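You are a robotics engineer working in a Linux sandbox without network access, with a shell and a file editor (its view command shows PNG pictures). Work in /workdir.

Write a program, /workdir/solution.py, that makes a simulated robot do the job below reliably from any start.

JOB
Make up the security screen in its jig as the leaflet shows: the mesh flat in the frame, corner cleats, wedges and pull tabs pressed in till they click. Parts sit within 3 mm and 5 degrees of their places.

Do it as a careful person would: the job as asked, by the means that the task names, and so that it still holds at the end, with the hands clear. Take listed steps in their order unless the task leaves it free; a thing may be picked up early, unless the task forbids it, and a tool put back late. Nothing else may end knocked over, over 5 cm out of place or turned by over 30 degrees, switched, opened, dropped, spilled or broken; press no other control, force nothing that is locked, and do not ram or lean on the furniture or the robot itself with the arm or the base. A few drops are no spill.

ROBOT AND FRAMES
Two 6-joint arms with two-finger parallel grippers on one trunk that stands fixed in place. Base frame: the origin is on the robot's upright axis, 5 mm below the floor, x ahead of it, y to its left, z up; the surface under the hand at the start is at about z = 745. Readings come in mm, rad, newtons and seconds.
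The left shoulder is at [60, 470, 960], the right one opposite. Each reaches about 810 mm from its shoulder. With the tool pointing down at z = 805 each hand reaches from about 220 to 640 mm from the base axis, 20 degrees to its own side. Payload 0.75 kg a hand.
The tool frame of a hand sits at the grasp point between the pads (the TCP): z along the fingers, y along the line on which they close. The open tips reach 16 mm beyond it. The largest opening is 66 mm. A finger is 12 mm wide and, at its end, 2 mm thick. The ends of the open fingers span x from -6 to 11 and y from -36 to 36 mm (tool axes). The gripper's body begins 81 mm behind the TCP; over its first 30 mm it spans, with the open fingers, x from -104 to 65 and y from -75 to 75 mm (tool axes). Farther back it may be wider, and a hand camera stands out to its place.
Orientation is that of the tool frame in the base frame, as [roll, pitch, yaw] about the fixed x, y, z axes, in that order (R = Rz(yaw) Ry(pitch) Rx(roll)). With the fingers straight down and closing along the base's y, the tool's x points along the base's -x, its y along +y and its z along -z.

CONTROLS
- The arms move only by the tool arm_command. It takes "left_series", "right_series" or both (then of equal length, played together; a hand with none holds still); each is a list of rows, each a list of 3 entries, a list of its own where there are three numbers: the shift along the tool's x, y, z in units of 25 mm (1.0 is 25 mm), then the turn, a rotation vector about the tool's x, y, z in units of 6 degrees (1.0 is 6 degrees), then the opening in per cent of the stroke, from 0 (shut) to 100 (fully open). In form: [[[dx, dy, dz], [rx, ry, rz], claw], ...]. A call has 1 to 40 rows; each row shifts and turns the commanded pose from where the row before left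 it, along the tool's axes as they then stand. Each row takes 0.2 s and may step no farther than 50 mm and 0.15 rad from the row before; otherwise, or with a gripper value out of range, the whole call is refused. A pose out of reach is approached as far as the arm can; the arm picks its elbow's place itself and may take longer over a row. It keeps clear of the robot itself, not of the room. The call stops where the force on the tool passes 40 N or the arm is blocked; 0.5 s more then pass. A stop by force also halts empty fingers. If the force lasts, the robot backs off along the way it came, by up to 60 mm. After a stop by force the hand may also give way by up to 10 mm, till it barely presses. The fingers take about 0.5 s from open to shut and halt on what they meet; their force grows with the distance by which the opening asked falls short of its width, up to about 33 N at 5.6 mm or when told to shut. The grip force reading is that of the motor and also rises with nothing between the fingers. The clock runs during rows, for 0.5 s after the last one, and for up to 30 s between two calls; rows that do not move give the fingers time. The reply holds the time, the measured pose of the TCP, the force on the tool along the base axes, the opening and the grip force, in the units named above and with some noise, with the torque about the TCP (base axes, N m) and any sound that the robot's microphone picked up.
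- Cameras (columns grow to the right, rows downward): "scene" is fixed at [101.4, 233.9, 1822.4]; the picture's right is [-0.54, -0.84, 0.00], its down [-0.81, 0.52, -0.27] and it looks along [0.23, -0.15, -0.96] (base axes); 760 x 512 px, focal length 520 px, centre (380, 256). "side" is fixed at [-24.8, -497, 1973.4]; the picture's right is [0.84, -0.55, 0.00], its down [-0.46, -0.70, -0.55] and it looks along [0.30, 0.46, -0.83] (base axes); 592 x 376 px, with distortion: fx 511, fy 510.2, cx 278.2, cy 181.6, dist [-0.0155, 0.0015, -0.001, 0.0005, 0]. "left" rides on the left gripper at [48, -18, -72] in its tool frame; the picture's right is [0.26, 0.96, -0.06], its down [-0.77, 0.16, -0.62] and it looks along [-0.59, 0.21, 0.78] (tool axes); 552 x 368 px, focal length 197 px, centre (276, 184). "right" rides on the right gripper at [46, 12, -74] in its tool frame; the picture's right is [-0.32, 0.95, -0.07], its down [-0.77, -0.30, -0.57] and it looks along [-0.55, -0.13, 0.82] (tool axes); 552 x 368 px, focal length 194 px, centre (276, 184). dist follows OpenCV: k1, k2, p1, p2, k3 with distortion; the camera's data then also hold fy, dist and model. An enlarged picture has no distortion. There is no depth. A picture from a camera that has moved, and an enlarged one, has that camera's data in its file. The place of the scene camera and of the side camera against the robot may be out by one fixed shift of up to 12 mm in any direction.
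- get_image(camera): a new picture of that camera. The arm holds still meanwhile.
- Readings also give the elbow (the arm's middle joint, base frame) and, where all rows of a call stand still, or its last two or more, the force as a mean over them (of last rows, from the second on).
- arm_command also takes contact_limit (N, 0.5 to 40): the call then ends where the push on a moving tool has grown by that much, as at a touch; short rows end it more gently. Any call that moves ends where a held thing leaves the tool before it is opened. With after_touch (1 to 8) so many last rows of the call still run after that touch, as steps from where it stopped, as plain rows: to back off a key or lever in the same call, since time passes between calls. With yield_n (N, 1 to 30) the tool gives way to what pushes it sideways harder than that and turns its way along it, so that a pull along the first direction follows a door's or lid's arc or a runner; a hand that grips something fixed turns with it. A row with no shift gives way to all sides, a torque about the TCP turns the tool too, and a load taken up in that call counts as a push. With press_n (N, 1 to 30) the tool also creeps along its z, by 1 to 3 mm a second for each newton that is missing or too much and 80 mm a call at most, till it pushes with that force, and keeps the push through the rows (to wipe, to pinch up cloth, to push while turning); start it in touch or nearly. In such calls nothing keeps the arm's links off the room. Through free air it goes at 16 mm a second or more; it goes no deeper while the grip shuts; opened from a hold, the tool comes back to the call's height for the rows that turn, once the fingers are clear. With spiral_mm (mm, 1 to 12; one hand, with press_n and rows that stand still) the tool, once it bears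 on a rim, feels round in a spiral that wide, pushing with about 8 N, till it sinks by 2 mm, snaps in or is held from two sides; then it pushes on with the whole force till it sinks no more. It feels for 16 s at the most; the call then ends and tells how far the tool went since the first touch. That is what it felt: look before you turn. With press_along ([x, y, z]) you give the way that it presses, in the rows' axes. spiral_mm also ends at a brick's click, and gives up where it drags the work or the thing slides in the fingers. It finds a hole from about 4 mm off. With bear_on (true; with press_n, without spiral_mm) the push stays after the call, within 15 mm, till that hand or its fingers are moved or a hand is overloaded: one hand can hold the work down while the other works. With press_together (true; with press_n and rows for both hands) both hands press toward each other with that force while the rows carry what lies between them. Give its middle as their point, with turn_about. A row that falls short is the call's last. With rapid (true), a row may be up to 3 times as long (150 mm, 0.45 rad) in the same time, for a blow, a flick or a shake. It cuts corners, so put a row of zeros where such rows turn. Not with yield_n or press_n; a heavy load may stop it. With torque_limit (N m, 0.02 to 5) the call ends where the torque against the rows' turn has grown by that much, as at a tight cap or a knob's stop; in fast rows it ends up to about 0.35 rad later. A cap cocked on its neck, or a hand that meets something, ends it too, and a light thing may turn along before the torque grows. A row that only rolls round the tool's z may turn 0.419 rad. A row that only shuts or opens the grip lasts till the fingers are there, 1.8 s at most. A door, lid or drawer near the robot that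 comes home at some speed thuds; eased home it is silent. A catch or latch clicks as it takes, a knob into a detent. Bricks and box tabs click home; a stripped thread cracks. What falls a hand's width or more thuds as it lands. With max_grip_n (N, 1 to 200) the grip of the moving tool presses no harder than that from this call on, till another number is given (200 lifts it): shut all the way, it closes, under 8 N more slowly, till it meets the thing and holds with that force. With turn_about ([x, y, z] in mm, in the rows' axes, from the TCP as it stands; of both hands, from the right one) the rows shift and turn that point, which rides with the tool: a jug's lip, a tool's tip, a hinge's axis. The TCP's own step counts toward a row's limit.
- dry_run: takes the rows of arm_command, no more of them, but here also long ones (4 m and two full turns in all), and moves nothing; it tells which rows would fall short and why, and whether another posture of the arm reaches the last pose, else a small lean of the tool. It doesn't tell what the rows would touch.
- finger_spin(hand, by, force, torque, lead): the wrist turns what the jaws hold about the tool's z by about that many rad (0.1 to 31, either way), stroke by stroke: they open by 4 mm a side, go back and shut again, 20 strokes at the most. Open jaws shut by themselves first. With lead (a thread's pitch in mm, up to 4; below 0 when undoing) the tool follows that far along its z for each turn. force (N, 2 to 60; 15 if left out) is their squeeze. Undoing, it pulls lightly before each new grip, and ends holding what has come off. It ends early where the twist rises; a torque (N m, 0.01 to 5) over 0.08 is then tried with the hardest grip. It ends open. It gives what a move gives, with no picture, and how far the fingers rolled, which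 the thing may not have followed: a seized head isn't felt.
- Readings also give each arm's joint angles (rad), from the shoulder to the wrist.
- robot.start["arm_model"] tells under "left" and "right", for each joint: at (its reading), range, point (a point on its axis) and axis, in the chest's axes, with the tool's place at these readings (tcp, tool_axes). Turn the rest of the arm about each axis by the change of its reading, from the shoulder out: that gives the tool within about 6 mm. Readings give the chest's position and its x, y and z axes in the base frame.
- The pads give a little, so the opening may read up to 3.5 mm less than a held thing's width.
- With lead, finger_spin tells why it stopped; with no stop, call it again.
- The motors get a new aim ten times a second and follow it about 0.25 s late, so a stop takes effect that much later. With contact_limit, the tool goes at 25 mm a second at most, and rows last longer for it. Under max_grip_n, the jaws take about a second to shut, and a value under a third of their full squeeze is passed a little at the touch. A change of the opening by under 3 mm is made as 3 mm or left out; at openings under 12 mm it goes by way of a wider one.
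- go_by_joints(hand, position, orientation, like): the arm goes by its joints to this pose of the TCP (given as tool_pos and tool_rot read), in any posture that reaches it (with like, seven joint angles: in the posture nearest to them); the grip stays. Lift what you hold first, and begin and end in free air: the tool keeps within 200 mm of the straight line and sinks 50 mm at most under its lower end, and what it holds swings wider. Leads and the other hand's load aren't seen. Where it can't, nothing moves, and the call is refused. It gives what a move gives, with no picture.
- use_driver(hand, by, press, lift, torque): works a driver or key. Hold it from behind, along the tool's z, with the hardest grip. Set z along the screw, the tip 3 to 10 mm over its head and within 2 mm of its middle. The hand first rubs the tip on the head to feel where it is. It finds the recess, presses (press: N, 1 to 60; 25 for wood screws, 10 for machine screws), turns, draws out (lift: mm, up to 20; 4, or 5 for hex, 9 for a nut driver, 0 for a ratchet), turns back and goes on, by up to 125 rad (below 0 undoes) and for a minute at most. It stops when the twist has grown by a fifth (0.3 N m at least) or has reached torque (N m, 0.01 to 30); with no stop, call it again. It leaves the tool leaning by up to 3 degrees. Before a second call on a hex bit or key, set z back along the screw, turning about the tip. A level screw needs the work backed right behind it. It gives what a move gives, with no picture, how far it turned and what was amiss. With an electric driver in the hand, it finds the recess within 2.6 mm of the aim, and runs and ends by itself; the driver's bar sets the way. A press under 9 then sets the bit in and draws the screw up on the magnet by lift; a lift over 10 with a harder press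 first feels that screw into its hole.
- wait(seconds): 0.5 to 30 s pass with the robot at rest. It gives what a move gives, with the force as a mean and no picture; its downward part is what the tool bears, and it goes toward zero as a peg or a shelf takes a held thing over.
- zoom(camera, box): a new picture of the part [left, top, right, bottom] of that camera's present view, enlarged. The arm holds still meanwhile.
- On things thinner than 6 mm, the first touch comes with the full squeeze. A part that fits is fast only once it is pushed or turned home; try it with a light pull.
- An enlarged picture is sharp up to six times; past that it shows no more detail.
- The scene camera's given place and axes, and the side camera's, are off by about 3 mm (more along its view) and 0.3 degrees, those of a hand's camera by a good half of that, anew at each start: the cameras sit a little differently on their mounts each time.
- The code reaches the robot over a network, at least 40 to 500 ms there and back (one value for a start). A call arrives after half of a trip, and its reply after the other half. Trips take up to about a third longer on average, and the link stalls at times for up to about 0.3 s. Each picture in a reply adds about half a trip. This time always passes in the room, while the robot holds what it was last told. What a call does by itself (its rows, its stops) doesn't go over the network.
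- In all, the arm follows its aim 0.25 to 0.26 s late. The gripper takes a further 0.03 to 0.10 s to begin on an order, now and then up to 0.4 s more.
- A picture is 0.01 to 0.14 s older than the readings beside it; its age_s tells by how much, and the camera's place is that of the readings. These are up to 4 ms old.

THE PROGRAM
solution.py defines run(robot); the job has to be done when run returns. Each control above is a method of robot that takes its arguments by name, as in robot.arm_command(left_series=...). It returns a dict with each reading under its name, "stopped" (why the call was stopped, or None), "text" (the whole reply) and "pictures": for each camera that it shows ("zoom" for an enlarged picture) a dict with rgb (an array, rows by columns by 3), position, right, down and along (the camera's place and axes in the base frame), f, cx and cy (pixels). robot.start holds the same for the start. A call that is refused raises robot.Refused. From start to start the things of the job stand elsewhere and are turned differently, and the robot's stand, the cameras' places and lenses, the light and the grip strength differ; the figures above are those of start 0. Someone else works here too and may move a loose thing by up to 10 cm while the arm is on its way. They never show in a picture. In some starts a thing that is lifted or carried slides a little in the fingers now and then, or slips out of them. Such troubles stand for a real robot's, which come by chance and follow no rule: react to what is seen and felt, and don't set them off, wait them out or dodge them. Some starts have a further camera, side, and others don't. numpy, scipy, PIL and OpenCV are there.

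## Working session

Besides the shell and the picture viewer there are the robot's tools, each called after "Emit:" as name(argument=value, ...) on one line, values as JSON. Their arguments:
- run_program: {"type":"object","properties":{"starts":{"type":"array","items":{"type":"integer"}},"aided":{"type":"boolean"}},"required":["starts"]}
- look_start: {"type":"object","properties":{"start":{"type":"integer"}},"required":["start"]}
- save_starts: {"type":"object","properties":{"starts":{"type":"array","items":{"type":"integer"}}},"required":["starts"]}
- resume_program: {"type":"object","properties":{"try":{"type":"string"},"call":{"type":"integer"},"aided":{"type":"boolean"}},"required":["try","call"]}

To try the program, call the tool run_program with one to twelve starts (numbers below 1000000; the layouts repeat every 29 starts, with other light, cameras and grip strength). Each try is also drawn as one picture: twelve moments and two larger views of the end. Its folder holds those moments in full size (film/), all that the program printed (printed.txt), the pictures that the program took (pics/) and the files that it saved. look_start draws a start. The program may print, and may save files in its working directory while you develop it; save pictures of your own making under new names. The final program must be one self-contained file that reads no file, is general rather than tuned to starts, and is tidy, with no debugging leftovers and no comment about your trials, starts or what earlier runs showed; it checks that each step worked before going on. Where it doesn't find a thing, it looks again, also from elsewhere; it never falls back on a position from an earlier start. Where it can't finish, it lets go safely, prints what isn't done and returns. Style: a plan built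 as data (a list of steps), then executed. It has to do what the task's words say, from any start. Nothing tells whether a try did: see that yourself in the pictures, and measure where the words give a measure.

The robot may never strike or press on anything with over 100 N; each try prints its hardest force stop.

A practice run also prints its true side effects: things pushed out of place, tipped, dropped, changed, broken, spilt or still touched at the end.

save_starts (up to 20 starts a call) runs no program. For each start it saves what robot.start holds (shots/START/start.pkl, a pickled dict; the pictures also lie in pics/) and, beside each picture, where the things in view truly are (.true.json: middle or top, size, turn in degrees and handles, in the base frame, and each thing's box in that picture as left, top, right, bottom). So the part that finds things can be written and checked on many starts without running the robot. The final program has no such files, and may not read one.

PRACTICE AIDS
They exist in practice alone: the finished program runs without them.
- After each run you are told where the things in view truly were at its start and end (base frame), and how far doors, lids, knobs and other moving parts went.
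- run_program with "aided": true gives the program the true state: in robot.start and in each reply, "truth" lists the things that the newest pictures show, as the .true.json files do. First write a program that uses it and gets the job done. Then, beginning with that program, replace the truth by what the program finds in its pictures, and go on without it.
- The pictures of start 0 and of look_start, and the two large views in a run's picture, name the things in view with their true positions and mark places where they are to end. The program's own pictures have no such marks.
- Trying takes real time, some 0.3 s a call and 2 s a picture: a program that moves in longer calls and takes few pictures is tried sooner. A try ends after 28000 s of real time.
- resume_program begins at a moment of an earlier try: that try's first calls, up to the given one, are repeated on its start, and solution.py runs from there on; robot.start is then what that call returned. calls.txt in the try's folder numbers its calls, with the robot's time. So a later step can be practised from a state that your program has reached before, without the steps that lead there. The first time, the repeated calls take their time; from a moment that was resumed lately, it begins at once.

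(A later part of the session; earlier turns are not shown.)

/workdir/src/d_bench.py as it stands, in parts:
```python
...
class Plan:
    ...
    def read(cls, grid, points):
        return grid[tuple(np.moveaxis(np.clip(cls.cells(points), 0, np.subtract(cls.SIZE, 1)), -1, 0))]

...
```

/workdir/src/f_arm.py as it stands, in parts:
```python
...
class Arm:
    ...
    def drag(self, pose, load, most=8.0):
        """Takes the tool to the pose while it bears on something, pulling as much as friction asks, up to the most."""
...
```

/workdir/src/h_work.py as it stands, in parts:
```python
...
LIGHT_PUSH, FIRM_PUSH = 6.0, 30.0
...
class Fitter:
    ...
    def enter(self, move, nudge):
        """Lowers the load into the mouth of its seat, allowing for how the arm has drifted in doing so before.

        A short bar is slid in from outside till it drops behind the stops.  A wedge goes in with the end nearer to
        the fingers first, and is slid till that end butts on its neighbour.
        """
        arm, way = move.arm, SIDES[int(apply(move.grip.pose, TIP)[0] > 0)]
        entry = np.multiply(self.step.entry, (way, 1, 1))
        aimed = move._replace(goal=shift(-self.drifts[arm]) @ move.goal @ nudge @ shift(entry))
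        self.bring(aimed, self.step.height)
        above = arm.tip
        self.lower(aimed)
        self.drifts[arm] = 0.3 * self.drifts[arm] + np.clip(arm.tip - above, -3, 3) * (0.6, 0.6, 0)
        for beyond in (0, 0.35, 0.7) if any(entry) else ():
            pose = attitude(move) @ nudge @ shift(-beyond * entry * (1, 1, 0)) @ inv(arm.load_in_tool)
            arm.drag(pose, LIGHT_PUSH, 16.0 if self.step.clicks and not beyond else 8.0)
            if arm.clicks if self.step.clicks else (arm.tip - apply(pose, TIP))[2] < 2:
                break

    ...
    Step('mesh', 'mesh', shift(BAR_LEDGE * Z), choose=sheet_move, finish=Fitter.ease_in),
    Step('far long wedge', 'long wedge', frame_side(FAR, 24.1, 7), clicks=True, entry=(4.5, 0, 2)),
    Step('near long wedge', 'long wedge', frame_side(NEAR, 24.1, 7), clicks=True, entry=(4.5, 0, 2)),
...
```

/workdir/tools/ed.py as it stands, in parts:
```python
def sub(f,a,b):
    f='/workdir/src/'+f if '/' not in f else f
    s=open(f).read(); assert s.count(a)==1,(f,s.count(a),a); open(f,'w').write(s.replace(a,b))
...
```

```bash
cd /workdir && cat dev/dbg.py dev/rec.py && cat tools/drags.py tools/notes.py && python3 tools/entry.py 026s125:10 026s121:9 026s127:9
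```

```text
import pickle,os
np.set_printoptions(linewidth=200,suppress=True,precision=1)
def note(*a): LOG.append(('note',' '.join(str(x) for x in a)))
def tw(a,b,about=None):
    t=twist_between(a,b,about); return np.r_[t[:3],t[3:]/DEG]
_arr=Arm.arrive
def arrive(s,pose,*a,**k):
    _arr(s,pose,*a,**k); LOG.append(('move','arrive %s lag %s'%(tw(pose,s.pose),((joints_of(s.side,s.aim)-s.joints)*1000).round().astype(int))))
Arm.arrive=arrive
_gl=Arm.glide
def glide(s,step,*a,**k):
    p=shift(step)@s.pose; r=_gl(s,step,*a,**k); LOG.append(('move','glide %s err %s'%(step,tw(p,s.pose)))); return r
Arm.glide=glide
def save_state(f):
    b=f.bench
    A=[({k:v for k,v in vars(a).items() if k not in('robot','calibration','load')},vars(a.calibration),a in f.parked,a in f.calibrated) for a in f.arms]
    T=[{**vars(t),'kind':t.kind.name} for t in b.things]
    LOG.append(('state',pickle.dumps((A,T,(b.footprints,np.packbits(b.beyond_table),b.earlier.tones.astype('f2')),b.scale,{k:v.pose for k,v in b.fixtures.items()}))))
def load_state(f,blob):
    A,T,fp,s,F=pickle.loads(blob)
    b=f.bench
    if isinstance(fp,tuple):
        fp,bt,tn=fp; b.beyond_table=np.unpackbits(bt).reshape(Plan.SIZE)>0; b.earlier=Plan.__new__(Plan); b.earlier.tones=tn.astype('f4')
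    b.footprints=fp; b.scale=s; b.kinds=part_kinds(s)
    b.fixtures.update({k:Body({'jig':Shape(jig_solids(),s),'leaflet':Shape(leaflet_solids()),'rest':Shape(rest_solids())}[k],v) for k,v in F.items() if k in('jig','leaflet','rest')})
    b.things=[]
    for d in T:
        t=Thing(None,None,None); vars(t).update(d); t.kind=b.kinds[t.kind]; b.things.append(t)
    for a,(v,c,p,k) in zip(f.arms,A):
        vars(a).update(v); vars(a.calibration).update(c)
        if p: f.parked.add(a)
        if k: f.calibrated.add(a)
RESUME=[]; LAST=99
_co=Fitter.carry_out; _init=Fitter.__init__
def init(f,robot):
    _init(f,robot); f.skip=0
    if robot.start['time']>1:
        for run_ in RESUME:
            t=None
            for l in pickle.load(open('/workdir/runs/%s/log.pkl'%run_,'rb')):
                if l[0]=='call' and isinstance(l[4],dict): t,n=l[4].get('time'),l[1]
                if l[0]=='state' and t and abs(t-robot.start['time'])<.15 and not f.skip: load_state(f,l[1]); f.skip=sum(t.seated for t in f.bench.things); robot.n=n
        assert f.skip,'no state'
def carry_out(f,step):
    k=[s.title for s in PLAN].index(step.title)
    if k<f.skip or k>LAST: return
    note('STEP',k,step.title); _co(f,step); save_state(f)
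Fitter.carry_out=carry_out; Fitter.__init__=init
def logged(cls,name,fmt):
    old=getattr(cls,name)
    def new(s,*a,**k):
        try: r=old(s,*a,**k)
        except Trouble as e: note('  !',name,e); raise
        note('  ',name,fmt(s,r,*a)); return r
    setattr(cls,name,new)
def seat_of(f): return f.bench.jig@shift((f.bench.scale-1)*f.step.place[:3,3])@f.step.place
def off(f,t):
    g=nearest_alike(t,seat_of(f)); return tw(np.eye(4),inv(g)@t.pose,t.kind.shape.middle)
def gtxt(m): return '%s cost %.1f at %s z %s'%(m.arm.side,m.cost,apply(m.grip.pose,TIP),np.degrees(np.arcsin(m.grip.pose[:2,2])).round())
for n in ('seat','spread'): logged(Fitter,n,lambda f,r,m:'%s off %s click %s'%(gtxt(m),off(f,m.thing),m.thing.clicked))
for n in ('relay','haul','tumble','rescue'): logged(Fitter,n,lambda f,r,m:'%s to %s'%(gtxt(m),m.thing.middle))
logged(Fitter,'pick',lambda f,r,m:'w %.1f in hand %s'%(m.arm.width,tw(np.eye(4),m.grip.pose@m.arm.load_in_tool,apply(m.grip.pose,TIP))))
logged(Fitter,'touch',lambda f,r,*a:'%.1f'%r)
logged(Fitter,'lower',lambda f,r,m,*a:'%s'%tw(np.eye(4),inv(m.goal)@m.arm.pose@m.arm.load_in_tool,m.thing.kind.shape.middle))
logged(Fitter,'inspect',lambda f,r,a,t:'%s'%off(f,t))
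logged(Fitter,'watch_sheet',lambda f,r,t:'%s %s'%(off(f,t),np.array(misfit(t,seat_of(f)))))
logged(Fitter,'survey',lambda f,r,*a:' '.join('%s%.1f%s%s'%(''.join(w[0] for w in t.kind.name.split())+'?'*bool(t.unclear),t.merit,t.middle.round().astype(int),'' if t.pose[2,2]>.95 else '/%d'%np.degrees(np.arccos(t.pose[2,2]))) for t in f.bench.things if not t.seated and t.kind.name==f.step.kind))
logged(Arm,'press',lambda a,r,F:'%s %s'%(F,r))
def true_of(t):
    for l in LOG[::-1]:
        if l[0]=='call' and isinstance(l[4],dict) and l[4].get('pictures'):
            T=[(np.linalg.norm(np.array(x['centre'])-t.middle),k,x) for k,x in enumerate(l[4].get('truth',[])) if t.kind.name.split()[-1] in x['name'] and 'board' not in x['name'] and 'rest' not in x['name']]
            if not T: return ''
            x=min(T)[2]; return 'TRUE d%s tilt %d vs %.0f'%((np.array(x['centre'])-t.middle).round().astype(int),x['tilt'],np.degrees(np.arccos(min(1,t.pose[2,2]))))
logged(Fitter,'watch_load',lambda f,r,a,*x:true_of(a.load))
logged(Fitter,'review',lambda f,r,a,t,s:'%s %s %s'%(r,off(f,t),true_of(t)))
import pickle,traceback,time
CAP=1700
SIDE=open('side.bin','w+b')
class Lazy:
    def __init__(s,b): SIDE.seek(0,2); s.a,s.n=SIDE.tell(),len(b); SIDE.write(b.tobytes())
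    def __reduce__(s): SIDE.seek(s.a); return np.frombuffer,(SIDE.read(s.n),'u1')
_run=run; _match=match; LOG=[]
SHAPES={}; LASTPIC=[0]; _vi=View.__init__; _wo=View.woven
def vinit(s,*a,**k): _vi(s,*a,**k); s.n=LASTPIC[0]; s.wov=None
def woven(s,*a): v=_wo(s,*a); v.wov=a; return v
View.__init__=vinit; View.woven=woven; _si=Shape.__init__
def sinit(s,solids,scale=1.0): _si(s,solids,scale); s.key=len(SHAPES); SHAPES[s.key]=([tuple(x) for x in solids],scale)
Shape.__init__=sinit; LOG.append(('shapes',SHAPES))
def match(sights,bodies,pivot,doubt):
    m=_match(sights,bodies,pivot,doubt); t=twist_between(np.eye(4),m.motion,pivot); B=lambda bs:[(b.shape.key,b.pose.astype('f4')) for b in bs]
    who=[f.name for f in traceback.extract_stack()[:-1] if f.name not in('new','<genexpr>')]
    LOG.append(('match','.'.join(who[-2:]),m.share,m.count,t,([(v.n,v.wov,v.pose.copy(),B(o)) for v,o in sights],B(bodies),np.array(pivot),doubt.copy()),m.score)); return m
class Rec:
    def __init__(s,r): s.r=r; s.start=r.start; s.Refused=r.Refused; s.n=0; LOG.append(('start',s.strip(r.start)))
    def strip(s,r):
        d=dict(r)
        if d.get('pictures'): d['pictures']={k:{a:(Lazy(cv2.imencode('.png',np.asarray(b))[1]) if a=='rgb' else b) for a,b in p.items()} for k,p in d['pictures'].items()}
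        return d
    def __getattr__(s,name):
        def call(**k):
            if s.n>CAP: raise SystemExit('call cap')
            s.n+=1; LASTPIC[0]=s.n; who=[f.name for f in traceback.extract_stack()[-10:-1]]
            try: r=getattr(s.r,name)(**k)
            except s.r.Refused as e: LOG.append(('call',s.n,name,k,str(e),who)); raise
            LOG.append(('call',s.n,name,k,s.strip(r),who)); return r
        return call
def run(robot):
    try: _run(Rec(robot))
    except Exception: print('CRASH',traceback.format_exc(limit=-2)[-420:])
    finally:
        with open('log.pkl','wb') as fh: p=pickle.Pickler(fh); p.fast=True; p.dump(LOG)
        SIDE.truncate(0)

_print=print
def print(*a):
    LOG.append(('note','PRINT '+' '.join(map(str,a))))
    if re.match('CRASH|FAILED|Giving|Not done|The screen',str(a[0])): _print(*a)
import pickle,sys,glob,re,numpy as np
np.set_printoptions(precision=1,suppress=True,linewidth=200)
for r in sorted(glob.glob('/workdir/runs/%s_start*/log.pkl'%sys.argv[1])):
    L=pickle.load(open(r,'rb')); step=None; seq=[]; prev=None; out=[]
    for l in L:
        if l[0]=='note' and l[1].startswith('STEP'): step=int(l[1].split()[1])
        if step not in (9,10,11,12): continue
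        if l[0]=='call' and isinstance(l[4],dict) and 'left_tool_pos' in l[4]:
            if 'enter' in l[5] and 'drag' in l[5]:
                side='left' if 'left_series' in l[3] else 'right'
                if not seq: seq=[(np.array(prev[side+'_tool_pos']),np.array(prev[side+'_force']))]
                seq.append((np.array(l[4][side+'_tool_pos']),np.array(l[4][side+'_force'])))
            prev=l[4]
        if l[0]=='note' and 'press' in l[1] and seq:
            P=np.array([p for p,f in seq]); F=np.array([f for p,f in seq])
            out.append('%s s%d %s n%2d move %4.1f dz %4.1f Fxy max %4.1f Fz mean %4.1f'%(r.split('start')[1].split('/')[0],step,side[0],len(seq),np.linalg.norm((P[-1]-P[0])[:2]),(P[-1]-P[0])[2],np.linalg.norm(F[:,:2],axis=1).max(),F[:,2].mean())); seq=[]
        if l[0]=='note' and l[1].strip().startswith('seat') and out: out[-1]+=' '+re.sub(r'.*at (.*) off.*click',r'\1',l[1])
    print('\n'.join(out))
import pickle,sys,glob,os
for r in glob.glob('/workdir/runs/%s_start*/log.pkl'%sys.argv[1]):
    o=r.replace('log.pkl','notes.txt')
    if os.path.exists(o): continue
    n=0; ti=''; out=[]
    for l in pickle.load(open(r,'rb')):
        if l[0]=='call': n=l[1]
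        if l[0]=='note':
            if l[1].startswith('STEP'): ti=l[1].split()[1]
            out.append('%s s%s %d %s'%(r.split('start')[1].split('/')[0],ti,n,l[1].strip()))
    open(o,'w').write('\n'.join(out)+'\n')
026s125:10 601 [6 1 4] t3 h9 F[-1 0 -7] ; F[-3 3 -10] ; F[-12 7 -12] ; F[-10 5 -10] ; [5 0 4] t3 h9 F[-15 6 -11] ; F[-15 1 -12] ; F[-23 7 -11] ; F[-25 3 -12] ; F[-4 4 -10] ; [5 0 4] t2 h9 F[-9 7 -15] ; F[-13 7 -12] ; F[-15 8 -13] ; F[-13 4 -11] ; F[-14 3 -12] ; F[-16 3 -12] ; F[-1 -1 -11] ; F[-12 8 -13] ; F[-10 4 -14] ; [5 1 4] t2 h9 F[-17 8 -14] ; F[-17 6 -14] ; F[-19 8 -15] ; F[-22 8 -14] ; F[1 -2 -12]
026s121:9 689 [-5 0 4] t2 h8 F[-1 1 -2] ; [-5 1 4] t2 h8 F[9 11 -2] ; F[15 13 0] ; F[17 10 -2] ; [-4 0 4] t2 h8 F[8 -6 -5] ; F[22 12 -1] ; [1 0 2] t1 h5 F[14 -3 -2] ; F[4 2 -1] ; [0 0 1] t1 h3 F[1 0 -2] ; F[-3 -7 -8] ; F[-1 -5 -7] ; [0 0 1] t1 h2 F[-3 -8 -7] ; F[-2 -8 -8] ; F[3 0 -6] ; [0 -1 1] t1 h2 F[-1 -2 -8] ; [0 0 1] t1 h3 F[6 9 -4] ; F[5 6 -4] ; F[6 6 -4] ; [0 0 1] t1 h2 F[9 8 -4] ; [0 0 1] t1 h3 F[9 8 -4] ; [1 0 1] t1 h2 F[5 -1 -2] ; [1 0 1] t0 h2 F[11 6 -2] ; F[13 9 -2] ; F[12 4 -3] ; F[13 4 -4] ; [0 0 1] t0 h2 F[3 3 0]
026s127:9 485 [-4 -1 7] t6 h10 F[0 0 -4] ; [-5 0 5] t6 h10 F[1 -1 -4] ; [-5 0 4] t6 h10 F[2 4 -8] ; [-4 0 4] t6 h10 F[7 6 -1] ; [-4 1 4] t6 h10 F[7 3 -2] ; [-3 1 4] t6 h10 F[10 3 -3] ; F[19 13 0] ; F[14 1 -5] ; [-3 1 5] t6 h10 F[10 -9 -7] ; [-3 1 8] t7 h17 F[22 7 -5] ; [-1 4 11] t7 h18 F[-7 -10 -4] ; [-1 2 10] t6 h17 F[8 11 -4] ; [0 2 8] t6 h12 F[7 7 -2] ; [2 2 7] t5 h11 F[5 4 0] ; [2 2 7] t6 h11 F[3 2 -2] ; [2 2 7] t5 h11 F[4 6 -4] ; [2 2 7] t5 h12 F[6 7 -3] ; [2 2 7] t5 h11 F[7 6 -2] ; [2 1 7] t6 h11 F[10 9 -2] ; [2 2 7] t6 h10 F[2 -7 -2] ; F[0 -9 -4] ; F[-1 -11 -11] ; F[10 4 -6] ; F[6 -1 -8] ; [2 1 6] t6 h10 F[8 0 -7] ; F[3 5 -8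]
```

```bash
cd /workdir && cat src/g_plan.py
```

```text
# ---------------------------------------------------------------- choosing grips, ways and resting places

# pose: of the tool in the part's frame; opening: before the fingers shut; depth: of the fingertips below the top;
# dig: how much lower the hand is sent, so that a fingertip bears on what the part lies on; square: the pose unrolled;
# steeper: how much steeper than usual the hand stays as it takes and lays the mesh, to keep clear of things behind it.
Grip = namedtuple('Grip', 'pose width opening depth cost dig square steeper', defaults=(0.0, None, (0.0, 0.0)))
Hold = namedtuple('Hold', 'cost arm grip pose')
Move = namedtuple('Move', 'cost arm thing grip goal manner')
COST = operator.attrgetter('cost')
LEANS = (0, 10, -10, 20, -20, 28, -28, 35, -35, 41, -41, 46, -46, 50, -50)
RELAY_COST = 2.0
BITE, STEEP, SLOPE, STEEPER = 14.0, 40 * DEG, 17 * DEG, np.array([0, 7, 14, 21]) * DEG
GAPES = (28.0, 23.0, 18.0, 13.0)
WEDGE_SPOTS = {'long wedge': (0, 25, 55, 70, 90, 103.5), 'short wedge': (0, 12, 25, 45, 57)}  # The last is the end.
# To right a wedge: its roll as it lies and as it is let go, the tool's roll, and the grip's place, width, room and dig.
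WEDGE_ROLLS = ((49, 0, 35, (-1.6, 3.0), 16, 11, 3.4), (90, 58, 0, (-3.5, 11.3), 8, 7, 1.0), (180, 135, 0, (0, 8.3), 6, 7, 1.0))


def pinches(spots, width, depth, rolls=(0,), yaw=0.0, leans=LEANS, room=11.0, spare=0.0, dig=0.0):
    """Grips across a part; a spot is the point between the fingertips, at their least height, with its cost."""
    grips = []
    for (*spot, cost), lean, flip in itertools.product(spots, leans, (0, np.pi)):
        poses = [shift(spot + (max(width / 2 * np.sin(abs(roll) * DEG), spare) + 5 * np.sin(abs(lean) * DEG)) * Z)
                 @ turn(yaw * Z) @ turn(roll * DEG * X) @ turn(lean * DEG * Y) @ turn(flip * Z) @ DOWN @ shift(-TIP)
                 for roll in rolls]
        camera_low = max(0, -poses[0][2, 0])
        cost += (lean / 45) ** 2 + 2 * camera_low ** 2
        grips += [Grip(pose, width, width + room, depth, cost + abs(roll) / 6, dig, poses[0])
                  for pose, roll in zip(poses, rolls)]
    return grips


def spots_along(offsets, y, z, lever):
    return [(way * x, y, z, (x / lever) ** 2) for x in offsets for way in SIDES[:1 + bool(x)]]


def near_an_end(grips, half):
    """Makes those grips on a wedge dearer in which the hand's camera does not see an end from close by."""
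    ends = [max(apply(inv(grip.pose), [(half, 0, 15), (-half, 0, 15)]).tolist()) - HAND_CAMERA for grip in grips]
    return [grip._replace(cost=grip.cost + 1.5 * (np.arctan2(x, z) > 2 * DEG)) for grip, (x, _, z) in zip(grips, ends)]


@functools.lru_cache(maxsize=None)
def upright_grips(name, scale):
    """The grips on a part that stands as it does in the screen."""
    if 'bar' in name:
        offsets = scale * np.array((0, 20, 38, 52, 64, 75) if 'long' in name else (0, 14, 30, 46))
        return pinches(spots_along(offsets, BAR_WIDTH / 2 * scale, 2.0, 42), BAR_WIDTH * scale, 12 * scale,
                       (0, 6, -6, 11, -11, 15, -15))
    rolls = (0, 7, -7, 14, -14)
    if 'wedge' in name:
        *offsets, half = scale * np.array(WEDGE_SPOTS[name])
        grips = pinches(spots_along(offsets, 0, 6.8 * scale, 70), 16 * scale, 8 * scale, rolls, spare=2.0)
        return near_an_end([grip._replace(cost=grip.cost + 45 * grip.pose[2, 1] ** 2) for grip in grips], half)
    if name == 'cleat':
        spots = [(x * scale, 7.75 * scale, 7.6 * scale, ((x - 22) / 25) ** 2) for x in (25, 33, 41)]
        return [grip for legs, yaw in ((spots, 0), ([(y, x, z, cost) for x, y, z, cost in spots], np.pi / 2))
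                for grip in pinches(legs, 15 * scale, 8 * scale, rolls, yaw, spare=2.0)]
    return [grip for width, yaw, cost in ((7, 0, 0), (26, np.pi / 2, 0.3))
            for grip in pinches([(0, 0, 16 * scale, cost)], width * scale, 13 * scale, rolls, yaw)]


def toppled_grips(kind, pose, scale):
    """For a tab or wedge on its side: the face it lies on, grips to carry it, grips to roll it on, and how far to."""
    roll = np.arctan2(pose[2, 1], pose[2, 2]) / DEG
    if kind.name == 'tab':
        faces = (90, 0)
        sets = [pinches([(0, -aside * scale, 1.5, 0)], 26 * scale, 13 * scale, yaw=np.pi / 2, leans=leans, room=14)
                for aside, leans in ((9.0, (0, -15, -30)), (6.5, (-33, -38, -42, -46)))]
    else:
        *faces, tilt, place, width, room, dig = min(WEDGE_ROLLS, key=lambda row: abs(row[0] - roll))
        *offsets, half = scale * np.array(WEDGE_SPOTS[kind.name])
        spots = spots_along(offsets, *np.multiply(place, scale), 70 if width > 8 else 35)
        sets = [pinches(spots, width * scale, 18 - place[1], [angle], room=room, dig=dig) for angle in (0, tilt)]
        sets = [near_an_end(grips, half) if tilt else grips for grips in sets]
    before, after = rolled(*faces)
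    frame = inv(lying(kind.shape, before, 0, 0, 0, 0))
    sets = [[grip._replace(pose=frame @ grip.pose, square=frame @ grip.pose) for grip in grips] for grips in sets]
    return before, *sets, after


def wide_grips(kind, pose):
    """For a part that lies awry: how to lay it down, and roomy grips from above at several depths."""
    roll = np.arctan2(pose[2, 1], pose[2, 2]) / DEG
    before, face = rolled(roll, roll - np.clip(roll, -33, 33) * (kind.tint != DIM))
    frame = lying(kind.shape, before, 0, 0, 0, 0)
    x, y, z = apply(frame, kind.shape.corners).max(0)
    offsets, width, yaw = ([0], 2 * x, np.pi / 2) if kind.name == 'tab' else (x * np.array((0, 0.25, 0.5, 0.75)), 2 * y, 0)
    spots = [(*spot, cost + spot[2] / 4) for height in (1, 4.5, 8) for *spot, cost in spots_along(offsets, 0, height, 50)]
    return face, [grip._replace(pose=inv(frame) @ grip.pose, cost=grip.cost + 30 / room, dig=-1.5)
                  for room in (24, 13) for grip in pinches(spots, width, z, (0, 12, -12), yaw, room=room)]


def top_spots(kind):
    """Where the fingertips may press on a part, with the costs."""
    x, y, z = kind.shape.high
    if kind.name == 'cleat':
        return [(x * a, y * b, z, 0) for a, b in ((0.18, 0.18), (0.6, 0.16), (0.16, 0.6))]
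    if kind.name == 'mesh':
        return [(a, b, z, (a * a + b * b) / 50 ** 2) for a in (0, 25, -25, 50, -50) for b in (0, 20, -20)]
    offsets = [0] if kind.name == 'tab' else x * np.array((0, 0.35, 0.7))
    rims = [(a, y * share, z, cost + 3) for a, _, _, cost in spots_along(offsets, 0, z, 70) for share in (0.1, 0.85)]
    return spots_along(offsets, kind.shape.middle[1], z, 70) + rims * ('bar' in kind.name)


def touches(spots, opening=0.0):
    """Ways to set the lowest corners of the fingertips down on the spots."""
    grips = [grip for yaw in range(0, 180, 20) for grip in pinches(spots, 0.0, 0.0, yaw=yaw * DEG, room=opening)]
    return [grip._replace(pose=shift(5 * np.sign(grip.pose[2, 0].round(3)) * grip.pose[:3, 0] * (1, 1, 0)) @ grip.pose,
                          dig=2.5) for grip in grips]


def sheet_grips(shape):
    """Grips on the faces of the mesh, where it juts out farthest from its rest."""
    (x, y, z), grips = shape.high, []
    shares = (0, 0.4, -0.4, 0.8, -0.8)
    spots = [(x, y * share, 180) for share in shares] + [(x * share, y, 270) for share in shares]
    for (*spot, inward), swing, flip, way in itertools.product(spots, (0, 18, -18, 35, -35, 50, -50), SIDES, (0, np.pi)):
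        pose = (turn(way * Z) @ shift(*spot, z / 2) @ turn((inward + swing) * DEG * Z) @ turn(np.pi / 2 * Y)
                @ turn(flip * np.pi / 2 * Z) @ shift(BITE * Z - TIP))
        if (np.abs(apply(pose, TIP)[:2]) < (x - 7, y - 7)).all():
            grips.append(Grip(pose, z, GAPES[0] + 16, 0.0, (inv(pose)[0, 3] / 60) ** 2 + (swing / 70) ** 2))
    return grips


def sheet_path(body, grip, in_frame):
    """Tool poses from outside a lying sheet's edge to where the lower finger has tilted the sheet into the grip.

    The gripper is too broad to lie level this near the table, so it starts steeply and flattens as the edge rises.
    """
    flat = body.pose @ grip.pose
    edge, way = apply(flat, TIP - BITE * Z), unit(flat[:3, 2] * (1, 1, 0))
    beyond, axis = (corners_of(body) - edge) @ way, np.cross(Z, way)
    steeper = grip.steeper[in_frame]
    lever, lift, slope, slant = ((beyond.max(), 13.0, SLOPE + steeper, 0.0) if in_frame
                                 else (beyond.mean() + 45, 0.0, SLOPE, steeper))
    path = [shift((1 - share) * lift * Z) @ turn(share * slope * axis, edge + lever * way)
            @ turn(((1 - share) * (STEEP + steeper / 2) + share * slant) * axis, edge)
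            @ shift((gape - grip.width) / 2 * Z) @ flat for share, gape in zip(np.linspace(0, 1, len(GAPES)), GAPES)]
    return [shift(-28 * way) @ path[0], *path]


def strain(arm, poses):
    """How awkward these tool poses are for the arm; infinite out of its reach, or with the gripper on the table."""
    joints = arm.calibration.joints(poses)
    room = np.ones((*joints.shape[:-1], 7))
    room[..., :6] = np.minimum(joints - JOINT_LOW, JOINT_HIGH - joints) / (0.4, 0.17, 0.45, 1.4, 0.25, 0.6)
    room[..., 6] = (poses[..., 2, :3] @ GRIPPER.corners.T).min(-1) + poses[..., 2, 3] > TABLE_HEIGHT + 6
    near = (room > 0.1).all(-1) & (poses[..., 0, 3] < 420)
    if near.any():
        room[near, 6] = (plinth_room(arm.side, joints[near]) - 3) / 20
    room = np.clip(room, 0.1, 1)
    return np.where((room > 0.1).all(-1), ((1 - room) ** 2 * (0.8 + 0.4 / room)).sum(-1), np.inf)


def hand_fits(pose, opening, obstacles):
    """Whether the gripper keeps clear of the obstacles, and the fingers can shut without meeting one."""
    return (gap(Body(GRIPPER, pose), obstacles, 8.0) > 6.0
            and gap(Body(jaws_shape(round(opening)), pose), obstacles, 8.0) > -1.0)


def alike(kind, pose):
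    """The poses that look the same as this one."""
    return [pose, pose @ HALF_TURN][:1 + kind.symmetric]


def cheapest(options):
    return min(filter(None, options), key=COST, default=None)


def wary(grips, shunned):
    """Makes those grips dearer that are like the ones that have given trouble."""
    return [grip._replace(cost=grip.cost + sum(stride(grip.pose, bad) < 90 for bad in shunned)) for grip in grips]


def holds(arms, poses, grips, obstacles, room=1.0):
    """Yields the ways to hold a thing that has one of the poses, best first, with this much more opening."""
    found, table = [], np.array([grip.pose for grip in grips])
    for arm, pose in itertools.product(arms, poses) if grips else ():
        found += [Hold(cost + grip.cost, arm, grip, pose) for cost, grip in zip(strain(arm, pose @ table), grips)]
    for hold in sorted(found, key=COST)[:400]:
        if hold.cost < np.inf and hand_fits(hold.pose @ hold.grip.pose, hold.grip.opening + room, obstacles):
            yield hold


def direct(bench, arm, thing, grips, seat):
    """The best move with which the arm takes the thing straight to its seat.

    A part turns flat to the pads anyway, so it is taken square if that can be done, and only tilted at its seat.
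    """
    obstacles = bench.bodies(thing)
    takes = np.array([(grip.square, grip.pose) for grip in grips])
    costs = strain(arm, thing.pose @ takes.reshape(-1, 4, 4)).reshape(-1, 2) / 2 + (0, 0.7)
    grips = [grip._replace(cost=grip.cost + pair.min(), square=poses[pair.argmin()])
             for grip, poses, pair in zip(grips, takes, costs) if pair.min() < np.inf]
    return next((Move(cost, arm, thing, grip._replace(pose=grip.square), goal, 'seat')
                 for cost, _, grip, goal in holds([arm], alike(thing.kind, seat), grips, obstacles, -4.0)
                 if hand_fits(thing.pose @ grip.square, grip.opening + 1, obstacles)), None)


def relay(bench, arms, thing, grips, face, later, manner='relay'):
    """The best move that lays the thing down on the face, such that one of the later holds can take it there."""
    obstacles = bench.bodies(thing)
    first = list(itertools.islice(holds(arms, [thing.pose], grips, obstacles), 240))
    first = first[:20] + first[20::5]
    places, crowding = bench.free_places(thing, face) if first and later else ([], [])
    if not len(places):
        return None
    costs = [np.array([hold.cost + strain(hold.arm, places @ hold.grip.pose) / 2 for hold in group])
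             for group in (first, later)]
    if manner == 'tumble':
        costs[0] += [strain(hold.arm, places @ shift((0, 42, 20) @ face[:3, :3]) @ hold.grip.pose) / 2 for hold in first]
    bounds, best = crowding + costs[0].min(0) + costs[1].min(0), None

    def fitting(group, column, place):
        order = [k for k in np.argsort(column)[:8] if column[k] < np.inf]
        return next(((column[k], group[k]) for k in order
                     if hand_fits(place @ group[k].grip.pose, group[k].grip.opening + 3, obstacles)), (np.inf, None))

    for k in np.argsort(bounds)[:600]:
        if bounds[k] + RELAY_COST + 0.2 > (best.cost if best else 1e9):
            break
        (cost, hold), (more, _) = (fitting(group, table[:, k], places[k]) for group, table in zip((first, later), costs))
        cost += more + crowding[k] + RELAY_COST
        if cost < (best.cost if best else np.inf):
            best = Move(cost, hold.arm, thing, hold.grip, places[k], manner)
    return best


def put_aside(bench, move):
    """A move that ends this one by laying its thing down wherever that is easy."""
    _, arm, thing, grip, *_ = move
    face = min(thing.kind.faces, key=lambda face: np.linalg.norm((face - arm.pose @ arm.load_in_tool)[2, :3]))
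    places, crowding = bench.free_places(thing, face)
    costs = crowding + strain(arm, places @ inv(arm.load_in_tool)) if len(places) else []
    for k in np.argsort(costs)[:300]:
        if costs[k] < np.inf and hand_fits(places[k] @ inv(arm.load_in_tool), grip.opening, bench.bodies(thing)):
            return move._replace(goal=places[k])
    raise Trouble(f'there is no room for the {thing.kind.name}')


def haul(bench, arms, thing, grips):
    """The best move that drags the thing by its top to where it is easier to take."""
    obstacles, shape, spots, frame = bench.bodies(thing), thing.kind.shape, top_spots(thing.kind), np.eye(4)
    if thing.pose[2, 2] < 0.95:
        spots, frame = [(*thing.middle[:2], corners_of(thing.body)[:, 2].max() - 1.5, 0)], inv(thing.pose)
    tops = [grip._replace(pose=frame @ grip.pose) for grip in touches(spots)]
    hold = next(holds(arms, [thing.pose], tops, obstacles), None)
    fixed = bench.bodies(*(other for other in bench.things if not other.seated and other.kind.name not in ('board', 'mesh')))
    moves = []
    for angle in range(0, 360, 30) if hold else ():
        way, cost = turn(angle * DEG * Z)[:3, 0], hold.cost + 2 * RELAY_COST
        for length in range(15, 100, 15):
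            goal = shift(length * way) @ thing.pose
            if gap(Body(shape, shift(3 * Z) @ goal), fixed) < 2 or strain(hold.arm, goal @ hold.grip.pose) == np.inf:
                break
            cost += 0.1 + 4 * (gap(Body(shape, shift(3 * Z) @ goal), obstacles) < 2)
            if length % 30 == 0:
                later = next(holds([hold.arm], [goal], grips[::3], obstacles, 5.0), None)
                far = 15 + np.linalg.norm((goal[:3, 3] - SHOULDERS[hold.arm.side])[:2]) / 30
                moves.append(Move(cost + (later.cost if later else far), hold.arm, thing, hold.grip, goal, 'haul'))
    return cheapest(moves)


def clearing(bench, arms, shape, seat):
    """A move that draws the mesh back on its rest, if it juts out over the way into this seat."""
    for mesh in bench.loose('mesh'):
        if min(gap(Body(shape, shift(height * Z) @ seat), [mesh.body]) for height in (0, 8)) < 7:
            hold = next(holds(arms, [mesh.pose], touches(top_spots(mesh.kind)[:1], 45), bench.bodies(mesh)), None)
            away = shift(16 * unit((mesh.pose - seat)[:3, 3] * (1, 1, 0)))
            return hold and Move(hold.cost, hold.arm, mesh, hold.grip, away @ mesh.pose, 'haul')
    return None


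def part_move(bench, arms, things, seat, shunned):
    """The best move that takes one of the things to the seat, or nearer to that; None if there is none."""
    def options(thing):
        """Yields the thing's moves, the more roundabout ones later."""
        if thing.pose[2, 2] > 0.85 or kind.tint != DIM:
            yield cheapest(direct(bench, arm, thing, grips, seat) for arm in arms)
            yield relay(bench, arms, thing, grips, np.eye(4), seating)
            yield haul(bench, arms, thing, grips) if thing.pose[2, 2] > 0.95 else rescue(thing)
            return
        thing.pose = max(alike(kind, thing.pose), key=lambda pose: pose[2, 1])
        face, carrying, rolling, next_face = toppled_grips(kind, thing.pose, bench.scale)
        last_roll = rolling and next_face[2, 2] > 0.9
        at_once = last_roll and kind.name != 'tab'
        yield cheapest(direct(bench, arm, thing, wary(rolling, shunned), seat) for arm in arms if at_once)
        yield relay(bench, arms, thing, wary(rolling, shunned), next_face,
                    *((seating, 'relay') if last_roll else (rolling_on(next_face), 'tumble')))
        worthwhile = not moves or kind.name == 'tab' and not thing.handled
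        yield worthwhile and relay(bench, arms, thing, wary(carrying, shunned), face, rolling_on(face))

    def rolling_on(pose):
        """The holds that roll a thing on after it has been let go in this pose and has sunk onto a face."""
        face, _, rolling, _ = toppled_grips(kind, pose, bench.scale)
        return [Hold(grip.cost + RELAY_COST, arm, grip._replace(pose=inv(pose) @ face @ grip.pose), None)
                for arm in arms for grip in rolling]

    def rescue(thing):
        face, wide = wide_grips(kind, thing.pose)
        again = [Hold(grip.cost, arm, grip, None) for arm in arms for grip in sorted(wide, key=COST)[:2]]
        return relay(bench, arms, thing, wary(wide, shunned), face, again, 'rescue')

    kind, moves = things[0].kind, []
    urgent = (cheapest(rescue(thing) for thing in things if thing.unclear)
              or len(shunned) < 3 and clearing(bench, arms, kind.shape, seat))
    if urgent:
        return urgent
    grips = wary(upright_grips(kind.name, bench.scale), shunned)
    seating = list(itertools.islice(holds(arms, alike(kind, seat), grips, bench.bodies(*things), -4.0), 120))
    seating = seating[:20] + seating[20::5]
    for detours, found in enumerate(zip(*map(options, things)), 1):
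        moves += filter(None, found)
        if moves and seating and cheapest(moves).cost < seating[0].cost + detours * (RELAY_COST + 0.8):
            break
    return (cheapest(moves) or cheapest(map(rescue, things))
            or cheapest(haul(bench, arms, thing, wide_grips(kind, thing.pose)[1]) for thing in things))


def sheet_move(bench, arms, things, seat, shunned):
    """The best move that takes the mesh to its seat; None if there is none."""
    def approach(arm, grip, body, in_frame):
        """The cost, extra steepness and last pose of the best path to where the sheet lies."""
        paths = np.array([sheet_path(body, grip._replace(steeper=(extra, extra)), in_frame) for extra in STEEPER])
        costs = strain(arm, paths.reshape(-1, 4, 4)).reshape(len(paths), -1).max(1) + STEEPER / (18 * DEG)
        opening = GAPES[0] if in_frame else grip.opening
        return next(((costs[k], STEEPER[k], paths[k, -1]) for k in np.argsort(costs) if costs[k] < np.inf
                     and all(hand_fits(pose, opening, bench.bodies(thing)) for pose in paths[k])), None)

    (thing,), best = things, None
    for grip, arm in itertools.product(sorted(wary(sheet_grips(thing.kind.shape), shunned), key=COST), arms):
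        taking = (not best or grip.cost < best.cost) and approach(arm, grip, thing.body, False)
        for goal in alike(thing.kind, seat) if taking else ():
            laying = approach(arm, grip, Body(thing.kind.shape, goal), True)
            if laying:
                costs, steeper, ends = map(np.array, zip(taking, laying))
                sway = np.linalg.norm((arm.calibration.tool(arm.joints_for(ends).mean(0)) - ends.mean(0))[2, :3])
                cost = grip.cost + costs.sum() + 12 * sway ** 2
                best = cheapest([best, Move(cost, arm, thing, grip._replace(steeper=tuple(steeper)), goal, 'spread')])
    return best


def attitude(move):
    """The goal of the load, tilted as little as the arm's reach asks for, given how it now sits in the fingers."""
    _, arm, thing, grip, goal, _ = move
    tip, corners = apply(goal @ inv(arm.load_in_tool), TIP), apply(goal, thing.kind.shape.corners)
    tip[2] = corners[:, 2].min()
    angles, axes = np.linspace(-2.5, 2.5, 15) ** 3 * DEG, turn(heading(goal) * Z)[:3, :2]
    tilts = np.array([turn(axes @ pair, tip) for pair in itertools.product(angles, angles)])
    tilts = tilts[strain(arm, tilts @ goal @ inv(arm.load_in_tool)) < min(strain(arm, goal @ grip.pose), 2.5) + 2]
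    if not len(tilts):
        raise Trouble(f'the arm cannot get the {thing.kind.name} there as it is held')
    tilt = min(tilts, key=lambda tilt: np.ptp((apply(tilt, corners) - corners)[:, 2]))
    return shift((corners - apply(tilt, corners))[:, 2].max() * Z) @ tilt @ goal


def viewpoint(arm, point, height):
    """A tool pose this high above the point from which the hand's camera sees it."""
    x, y = (point - SHOULDERS[arm.side])[:2]
    out = np.clip(np.hypot(x, y) + 20, 250, 600)
    return (shift(*SHOULDERS[arm.side][:2], point[2] + height) @ turn(np.arctan2(y, x) * Z) @ shift(out * X)
            @ turn(-max(out - 520, 0) / 400 * Y) @ DOWN)


def route(arm, goal, obstacles):
    """The lowest way through the air to above the goal, as legs for the arm."""
    carried = [Body(GRIPPER, np.eye(4)), Body(finger_shape(round(max(arm.width, arm.opening))), np.eye(4))]
    carried += [Body(arm.load.kind.shape, arm.load_in_tool)] if arm.load else []

    def lowest(pose):
        return min(apply(pose, corners_of(body))[:, 2].min() for body in carried) - TABLE_HEIGHT

    def room(pose):
        return min(lowest(pose) - 15, *(gap(Body(shape, pose @ place), obstacles) for shape, place in carried))

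    trials = []
    for drawn_in, height in itertools.product((0, 0.25, 0.5), (55, 85, 130)):
        up, over = (arm.joints_for(shift(max(height - lowest(pose), 0) * Z) @ pose) for pose in (arm.pose, goal))
        middle = np.clip((up + over) / 2 + drawn_in * np.array([0, -0.6, 1, 0, -0.4, 0]), JOINT_LOW, JOINT_HIGH)
        samples = np.vstack([np.linspace(up, middle, 8), np.linspace(middle, over, 8)[1:]])
        rooms = [plinth_room(arm.side, samples).min() + 10, *(room(arm.calibration.tool(joints)) for joints in samples)]
        trials.append((min(rooms), up, middle, over))
        if trials[-1][0] > 15:
            break
    _, up, middle, over = max(trials, key=lambda trial: trial[0])
    return [(up, Arm.BRISK), (middle, Arm.FAST), (over, Arm.FAST)]
```

```bash
cd /workdir && (python3 tools/drags.py 026; python3 tools/drags.py 025) | grep -E ' s(9|10) ' | sed -e 's/  */ /g' -e 's/Fxy max//' -e 's/Fz mean//' -e 's/move //' | cut -c1-70
```

```text
117 s9 l n23 2.5 dz -0.2  17.6  3.6 [52. 0. 11.7] z [-41. 0.] True
117 s10 r n23 2.6 dz 0.2  28.3  1.6 [-52. -0.1 9. ] z [ 0. -14.] False
117 s10 l n28 5.5 dz -2.1  23.3  2.7 [52. 0. 9.3] z [-10. 0.] True
118 s9 l n25 6.9 dz -0.3  15.7  5.7 [56.1 0. 10.6] z [-20. 0.] False
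118 s10 r n23 6.5 dz -3.8  21.9  2.2 [56.1 0. 10.6] z [-20. 0.] True
120 s9 r n28 8.2 dz -2.1  25.7  4.0 [-53.3 0. 11.5] z [35. 0.] True
120 s10 l n24 2.0 dz -0.7  26.3  4.0 [-53.3 0.5 9.8] z [ 10. -14.] Fal
120 s10 l n20 6.2 dz -3.1  17.5  2.0 [-53.3 0. 9.5] z [10. 0.] True
121 s9 r n26 7.3 dz -1.8  24.7  3.7 [-53.6 0. 9.5] z [10. 0.] True
121 s10 r n25 6.9 dz 0.6  15.0  0.8 [53.6 0. 9.5] z [-10. 0.] False
123 s9 r n23 6.9 dz -1.5  25.3  3.5 [-58.6 0. 11.6] z [28. 0.] False
123 s10 r n19 8.1 dz -3.6  14.2  4.0 [ 0. 1.2 11.3] z [ 20. -13.] True
124 s9 l n25 5.8 dz -7.8  14.1  7.9 [57.6 0. 12. ] z [-35. 0.] True
124 s10 r n25 5.9 dz -0.6  20.9  2.1 [-57.6 1.6 11.5] z [ 28. -12.] Tr
125 s9 l n32 5.4 dz -0.2  15.5  6.5 [59. 0. 11.6] z [-28. 0.] False
125 s10 l n22 1.6 dz -0.6  24.9  12.3 [ 0. 0. 10.2] z [-10. 0.] False
125 s10 l n25 1.8 dz -1.1  18.8  12.1 [-59. 0. 12.2] z [-35. 0.] True
126 s9 r n23 2.7 dz -0.6  22.6  4.2 [-53.9 0. 11. ] z [28. 0.] False
126 s9 r n24 5.9 dz -8.8  12.2  7.0 [-53.9 0. 11. ] z [28. 0.] True
126 s10 r n23 7.0 dz -0.7  17.0  1.8 [-53.9 0. 9.5] z [10. 0.] False
127 s9 l n24 7.1 dz 2.9  23.5  4.2 [55.9 0. 11.3] z [-28. 0.] False
127 s9 l n30 6.9 dz -0.9  23.7  3.6 [55.9 1.2 10.8] z [-20. -13.] Fals
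127 s10 l n23 7.3 dz -1.6  10.6  6.0 [-55.9 1.2 10.8] z [ 20. -13.] Tr
128 s9 r n28 7.3 dz 0.0  22.2  2.5 [-57.1 1.6 11.4] z [ 28. -12.] Fals
128 s10 r n22 5.2 dz -4.3  12.8  7.1 [57.1 1.2 11. ] z [ 20. -13.] Tru
129 s9 l n16 5.4 dz -2.1  25.3  3.1 [-56.8 0. 11.9] z [35. 0.] True
129 s10 l n16 7.5 dz -6.4  22.2  2.4 [-56.8 -0.1 9.8] z [ 0. -14.] Tru
130 s9 r n13 6.4 dz -1.2  13.0  8.0 [57.4 0. 11.4] z [28. 0.] False
130 s10 r n25 1.3 dz -2.8  24.2  13.7 [-57.4 0. 11.4] z [-28. 0.] Fals
130 s10 r n18 6.8 dz -5.6  14.3  4.8 [57.4 0. 11.4] z [28. 0.] False
101 s9 r n22 8.7 dz -2.5  17.8  9.8 [57. 0. 11.4] z [28. 0.] False
101 s10 r n22 5.2 dz -2.3  10.9  9.6 [-57. 0. 11.4] z [-28. 0.] True
87 s9 l n27 6.7 dz -0.6  17.0  4.2 [55.1 0. 12.1] z [-41. 0.] True
87 s10 r n24 5.7 dz 1.1  29.0  -0.5 [-55.1 0. 10.5] z [20. 0.] True
88 s9 l n26 6.5 dz 0.8  19.0  2.8 [-52.3 0. 10.8] z [28. 0.] False
88 s10 r n23 6.1 dz -1.9  24.2  2.4 [52.3 0. 9.3] z [-10. 0.] True
89 s9 l n25 5.2 dz -1.4  17.3  2.5 [55.9 0. 10.6] z [-20. 0.] True
89 s10 r n26 6.1 dz -2.5  20.9  1.7 [55.9 0. 10.6] z [-20. 0.] True
90 s9 r n25 6.7 dz -0.6  17.9  2.7 [-52.6 0. 10.9] z [28. 0.] False
90 s10 r n23 3.5 dz 2.4  28.9  -0.0 [-52.6 0. 8.5] z [0. 0.] False
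91 s9 r n30 4.1 dz -3.5  21.0  2.8 [-53.5 0. 11.5] z [35. 0.] False
91 s10 r n31 2.9 dz -2.3  21.0  8.4 [-53.5 0. 11.5] z [-35. 0.] True
92 s9 r n24 5.0 dz -6.3  17.0  4.9 [-53.8 0. 9.5] z [10. 0.] True
92 s10 r n21 6.8 dz -1.6  12.5  3.0
92 s10 r n26 5.6 dz -2.0  16.5  1.0 [53.8 0. 9.5] z [-10. 0.] True
93 s9 l n27 5.3 dz -1.0  15.6  4.8 [-59.3 0. 11.7] z [28. 0.] True
93 s10 r n23 6.1 dz -1.3  20.2  1.5 [-59.3 0. 11.7] z [28. 0.] True
95 s9 l n23 5.2 dz -1.6  19.6  5.7 [-57.7 0. 11.5] z [28. 0.] False
95 s10 r n23 4.9 dz -2.7  19.3  3.5 [-57.7 0. 11.5] z [28. 0.] True
96 s9 l n22 2.4 dz -0.2  21.2  3.6 [-58.9 0. 11.6] z [28. 0.] False
96 s9 l n23 2.1 dz 0.0  22.6  1.9 [-58.9 0. 11.6] z [28. 0.] False
96 s9 l n18 4.2 dz -1.2  16.4  3.2 [-58.9 0. 11.6] z [28. 0.] True
96 s10 l n20 5.2 dz -2.7  14.6  1.9 [26.8 0.5 10.8] z [-10. -14.] True
98 s9 r n25 9.0 dz 1.4  23.3  3.1 [-55.9 0. 11.8] z [35. 0.] False
98 s9 l n20 6.1 dz -2.1  18.9  5.7 [55.9 1.2 10.8] z [-20. -13.] True
98 s10 l n22 2.1 dz -0.7  20.4  10.4 [-25.4 -0.1 9.7] z [ 0. -14.] Fal
98 s10 l n23 5.2 dz -1.5  13.7  8.5 [-55.9 0. 11.3] z [-28. 0.] True
99 s9 r n24 7.4 dz -0.6  18.2  3.3 [-56.7 0. 10.7] z [20. 0.] False
99 s10 r n23 6.0 dz -1.9  19.8  -0.2 [-56.7 1.2 10.9] z [ 20. -13.] Fa
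```

```bash
cd /workdir && rm -rf /tmp/src_027 && cp -r src /tmp/src_027 && python3 - <<'E'
exec(open('tools/ed.py').read())
sub('src/h_work.py',"arm.drag(pose, LIGHT_PUSH, 16.0 if self.step.clicks and not beyond else 8.0)","arm.drag(pose, *((0.0, 16.0) if self.step.clicks and not beyond else (LIGHT_PUSH, 8.0)))")
s=open('src/h_work.py').read().replace("entry=(4.5, 0, 2)","entry=(4.5, 0, 4)"); open('src/h_work.py','w').write(s)
E
cat dev/drop.py; python3 tools/build.py dev/dbg.py dev/drop.py dev/rec.py; df -h /workdir | tail -1; du -sh runs
```

```text
RNG=np.random.default_rng(); DROPS=Counter([RNG.choice(['long wedge','short wedge']),RNG.choice(['cleat','tab'])])
_pick=Fitter.pick; _send=Arm.send
def pick(f,move):
    t=move.thing; move.arm.fuse=None
    if DROPS[t.kind.name]>0 and not getattr(f,'dropped',None)==f.step.title and (t.pose[2,2]>.9 or t.kind.name=='tab'): move.arm.fuse=int(RNG.integers(3,32)); Arm.f=f
    _pick(f,move)
def send(a,aims,touching=False):
    if a.load and getattr(a,'fuse',None):
        if len(aims)>=a.fuse:
            n,a.fuse=a.fuse,None; _send(a,aims[:n],touching); t,a.load=a.load,None; DROPS[t.kind.name]-=1; a.f.dropped=a.f.step.title
            a.opening=a.width+12; _send(a,(aims+aims[-1:]*3)[n:n+3],touching); note('   DROP',a.tip); a.grip(0); raise Lost(t,'slipped out of the fingers')
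        a.fuse-=len(aims)
    return _send(a,aims,touching)
Fitter.pick=pick; Arm.send=send
2471 lines
/dev/vda        252G   18G   65G  22% /
15G	runs
```

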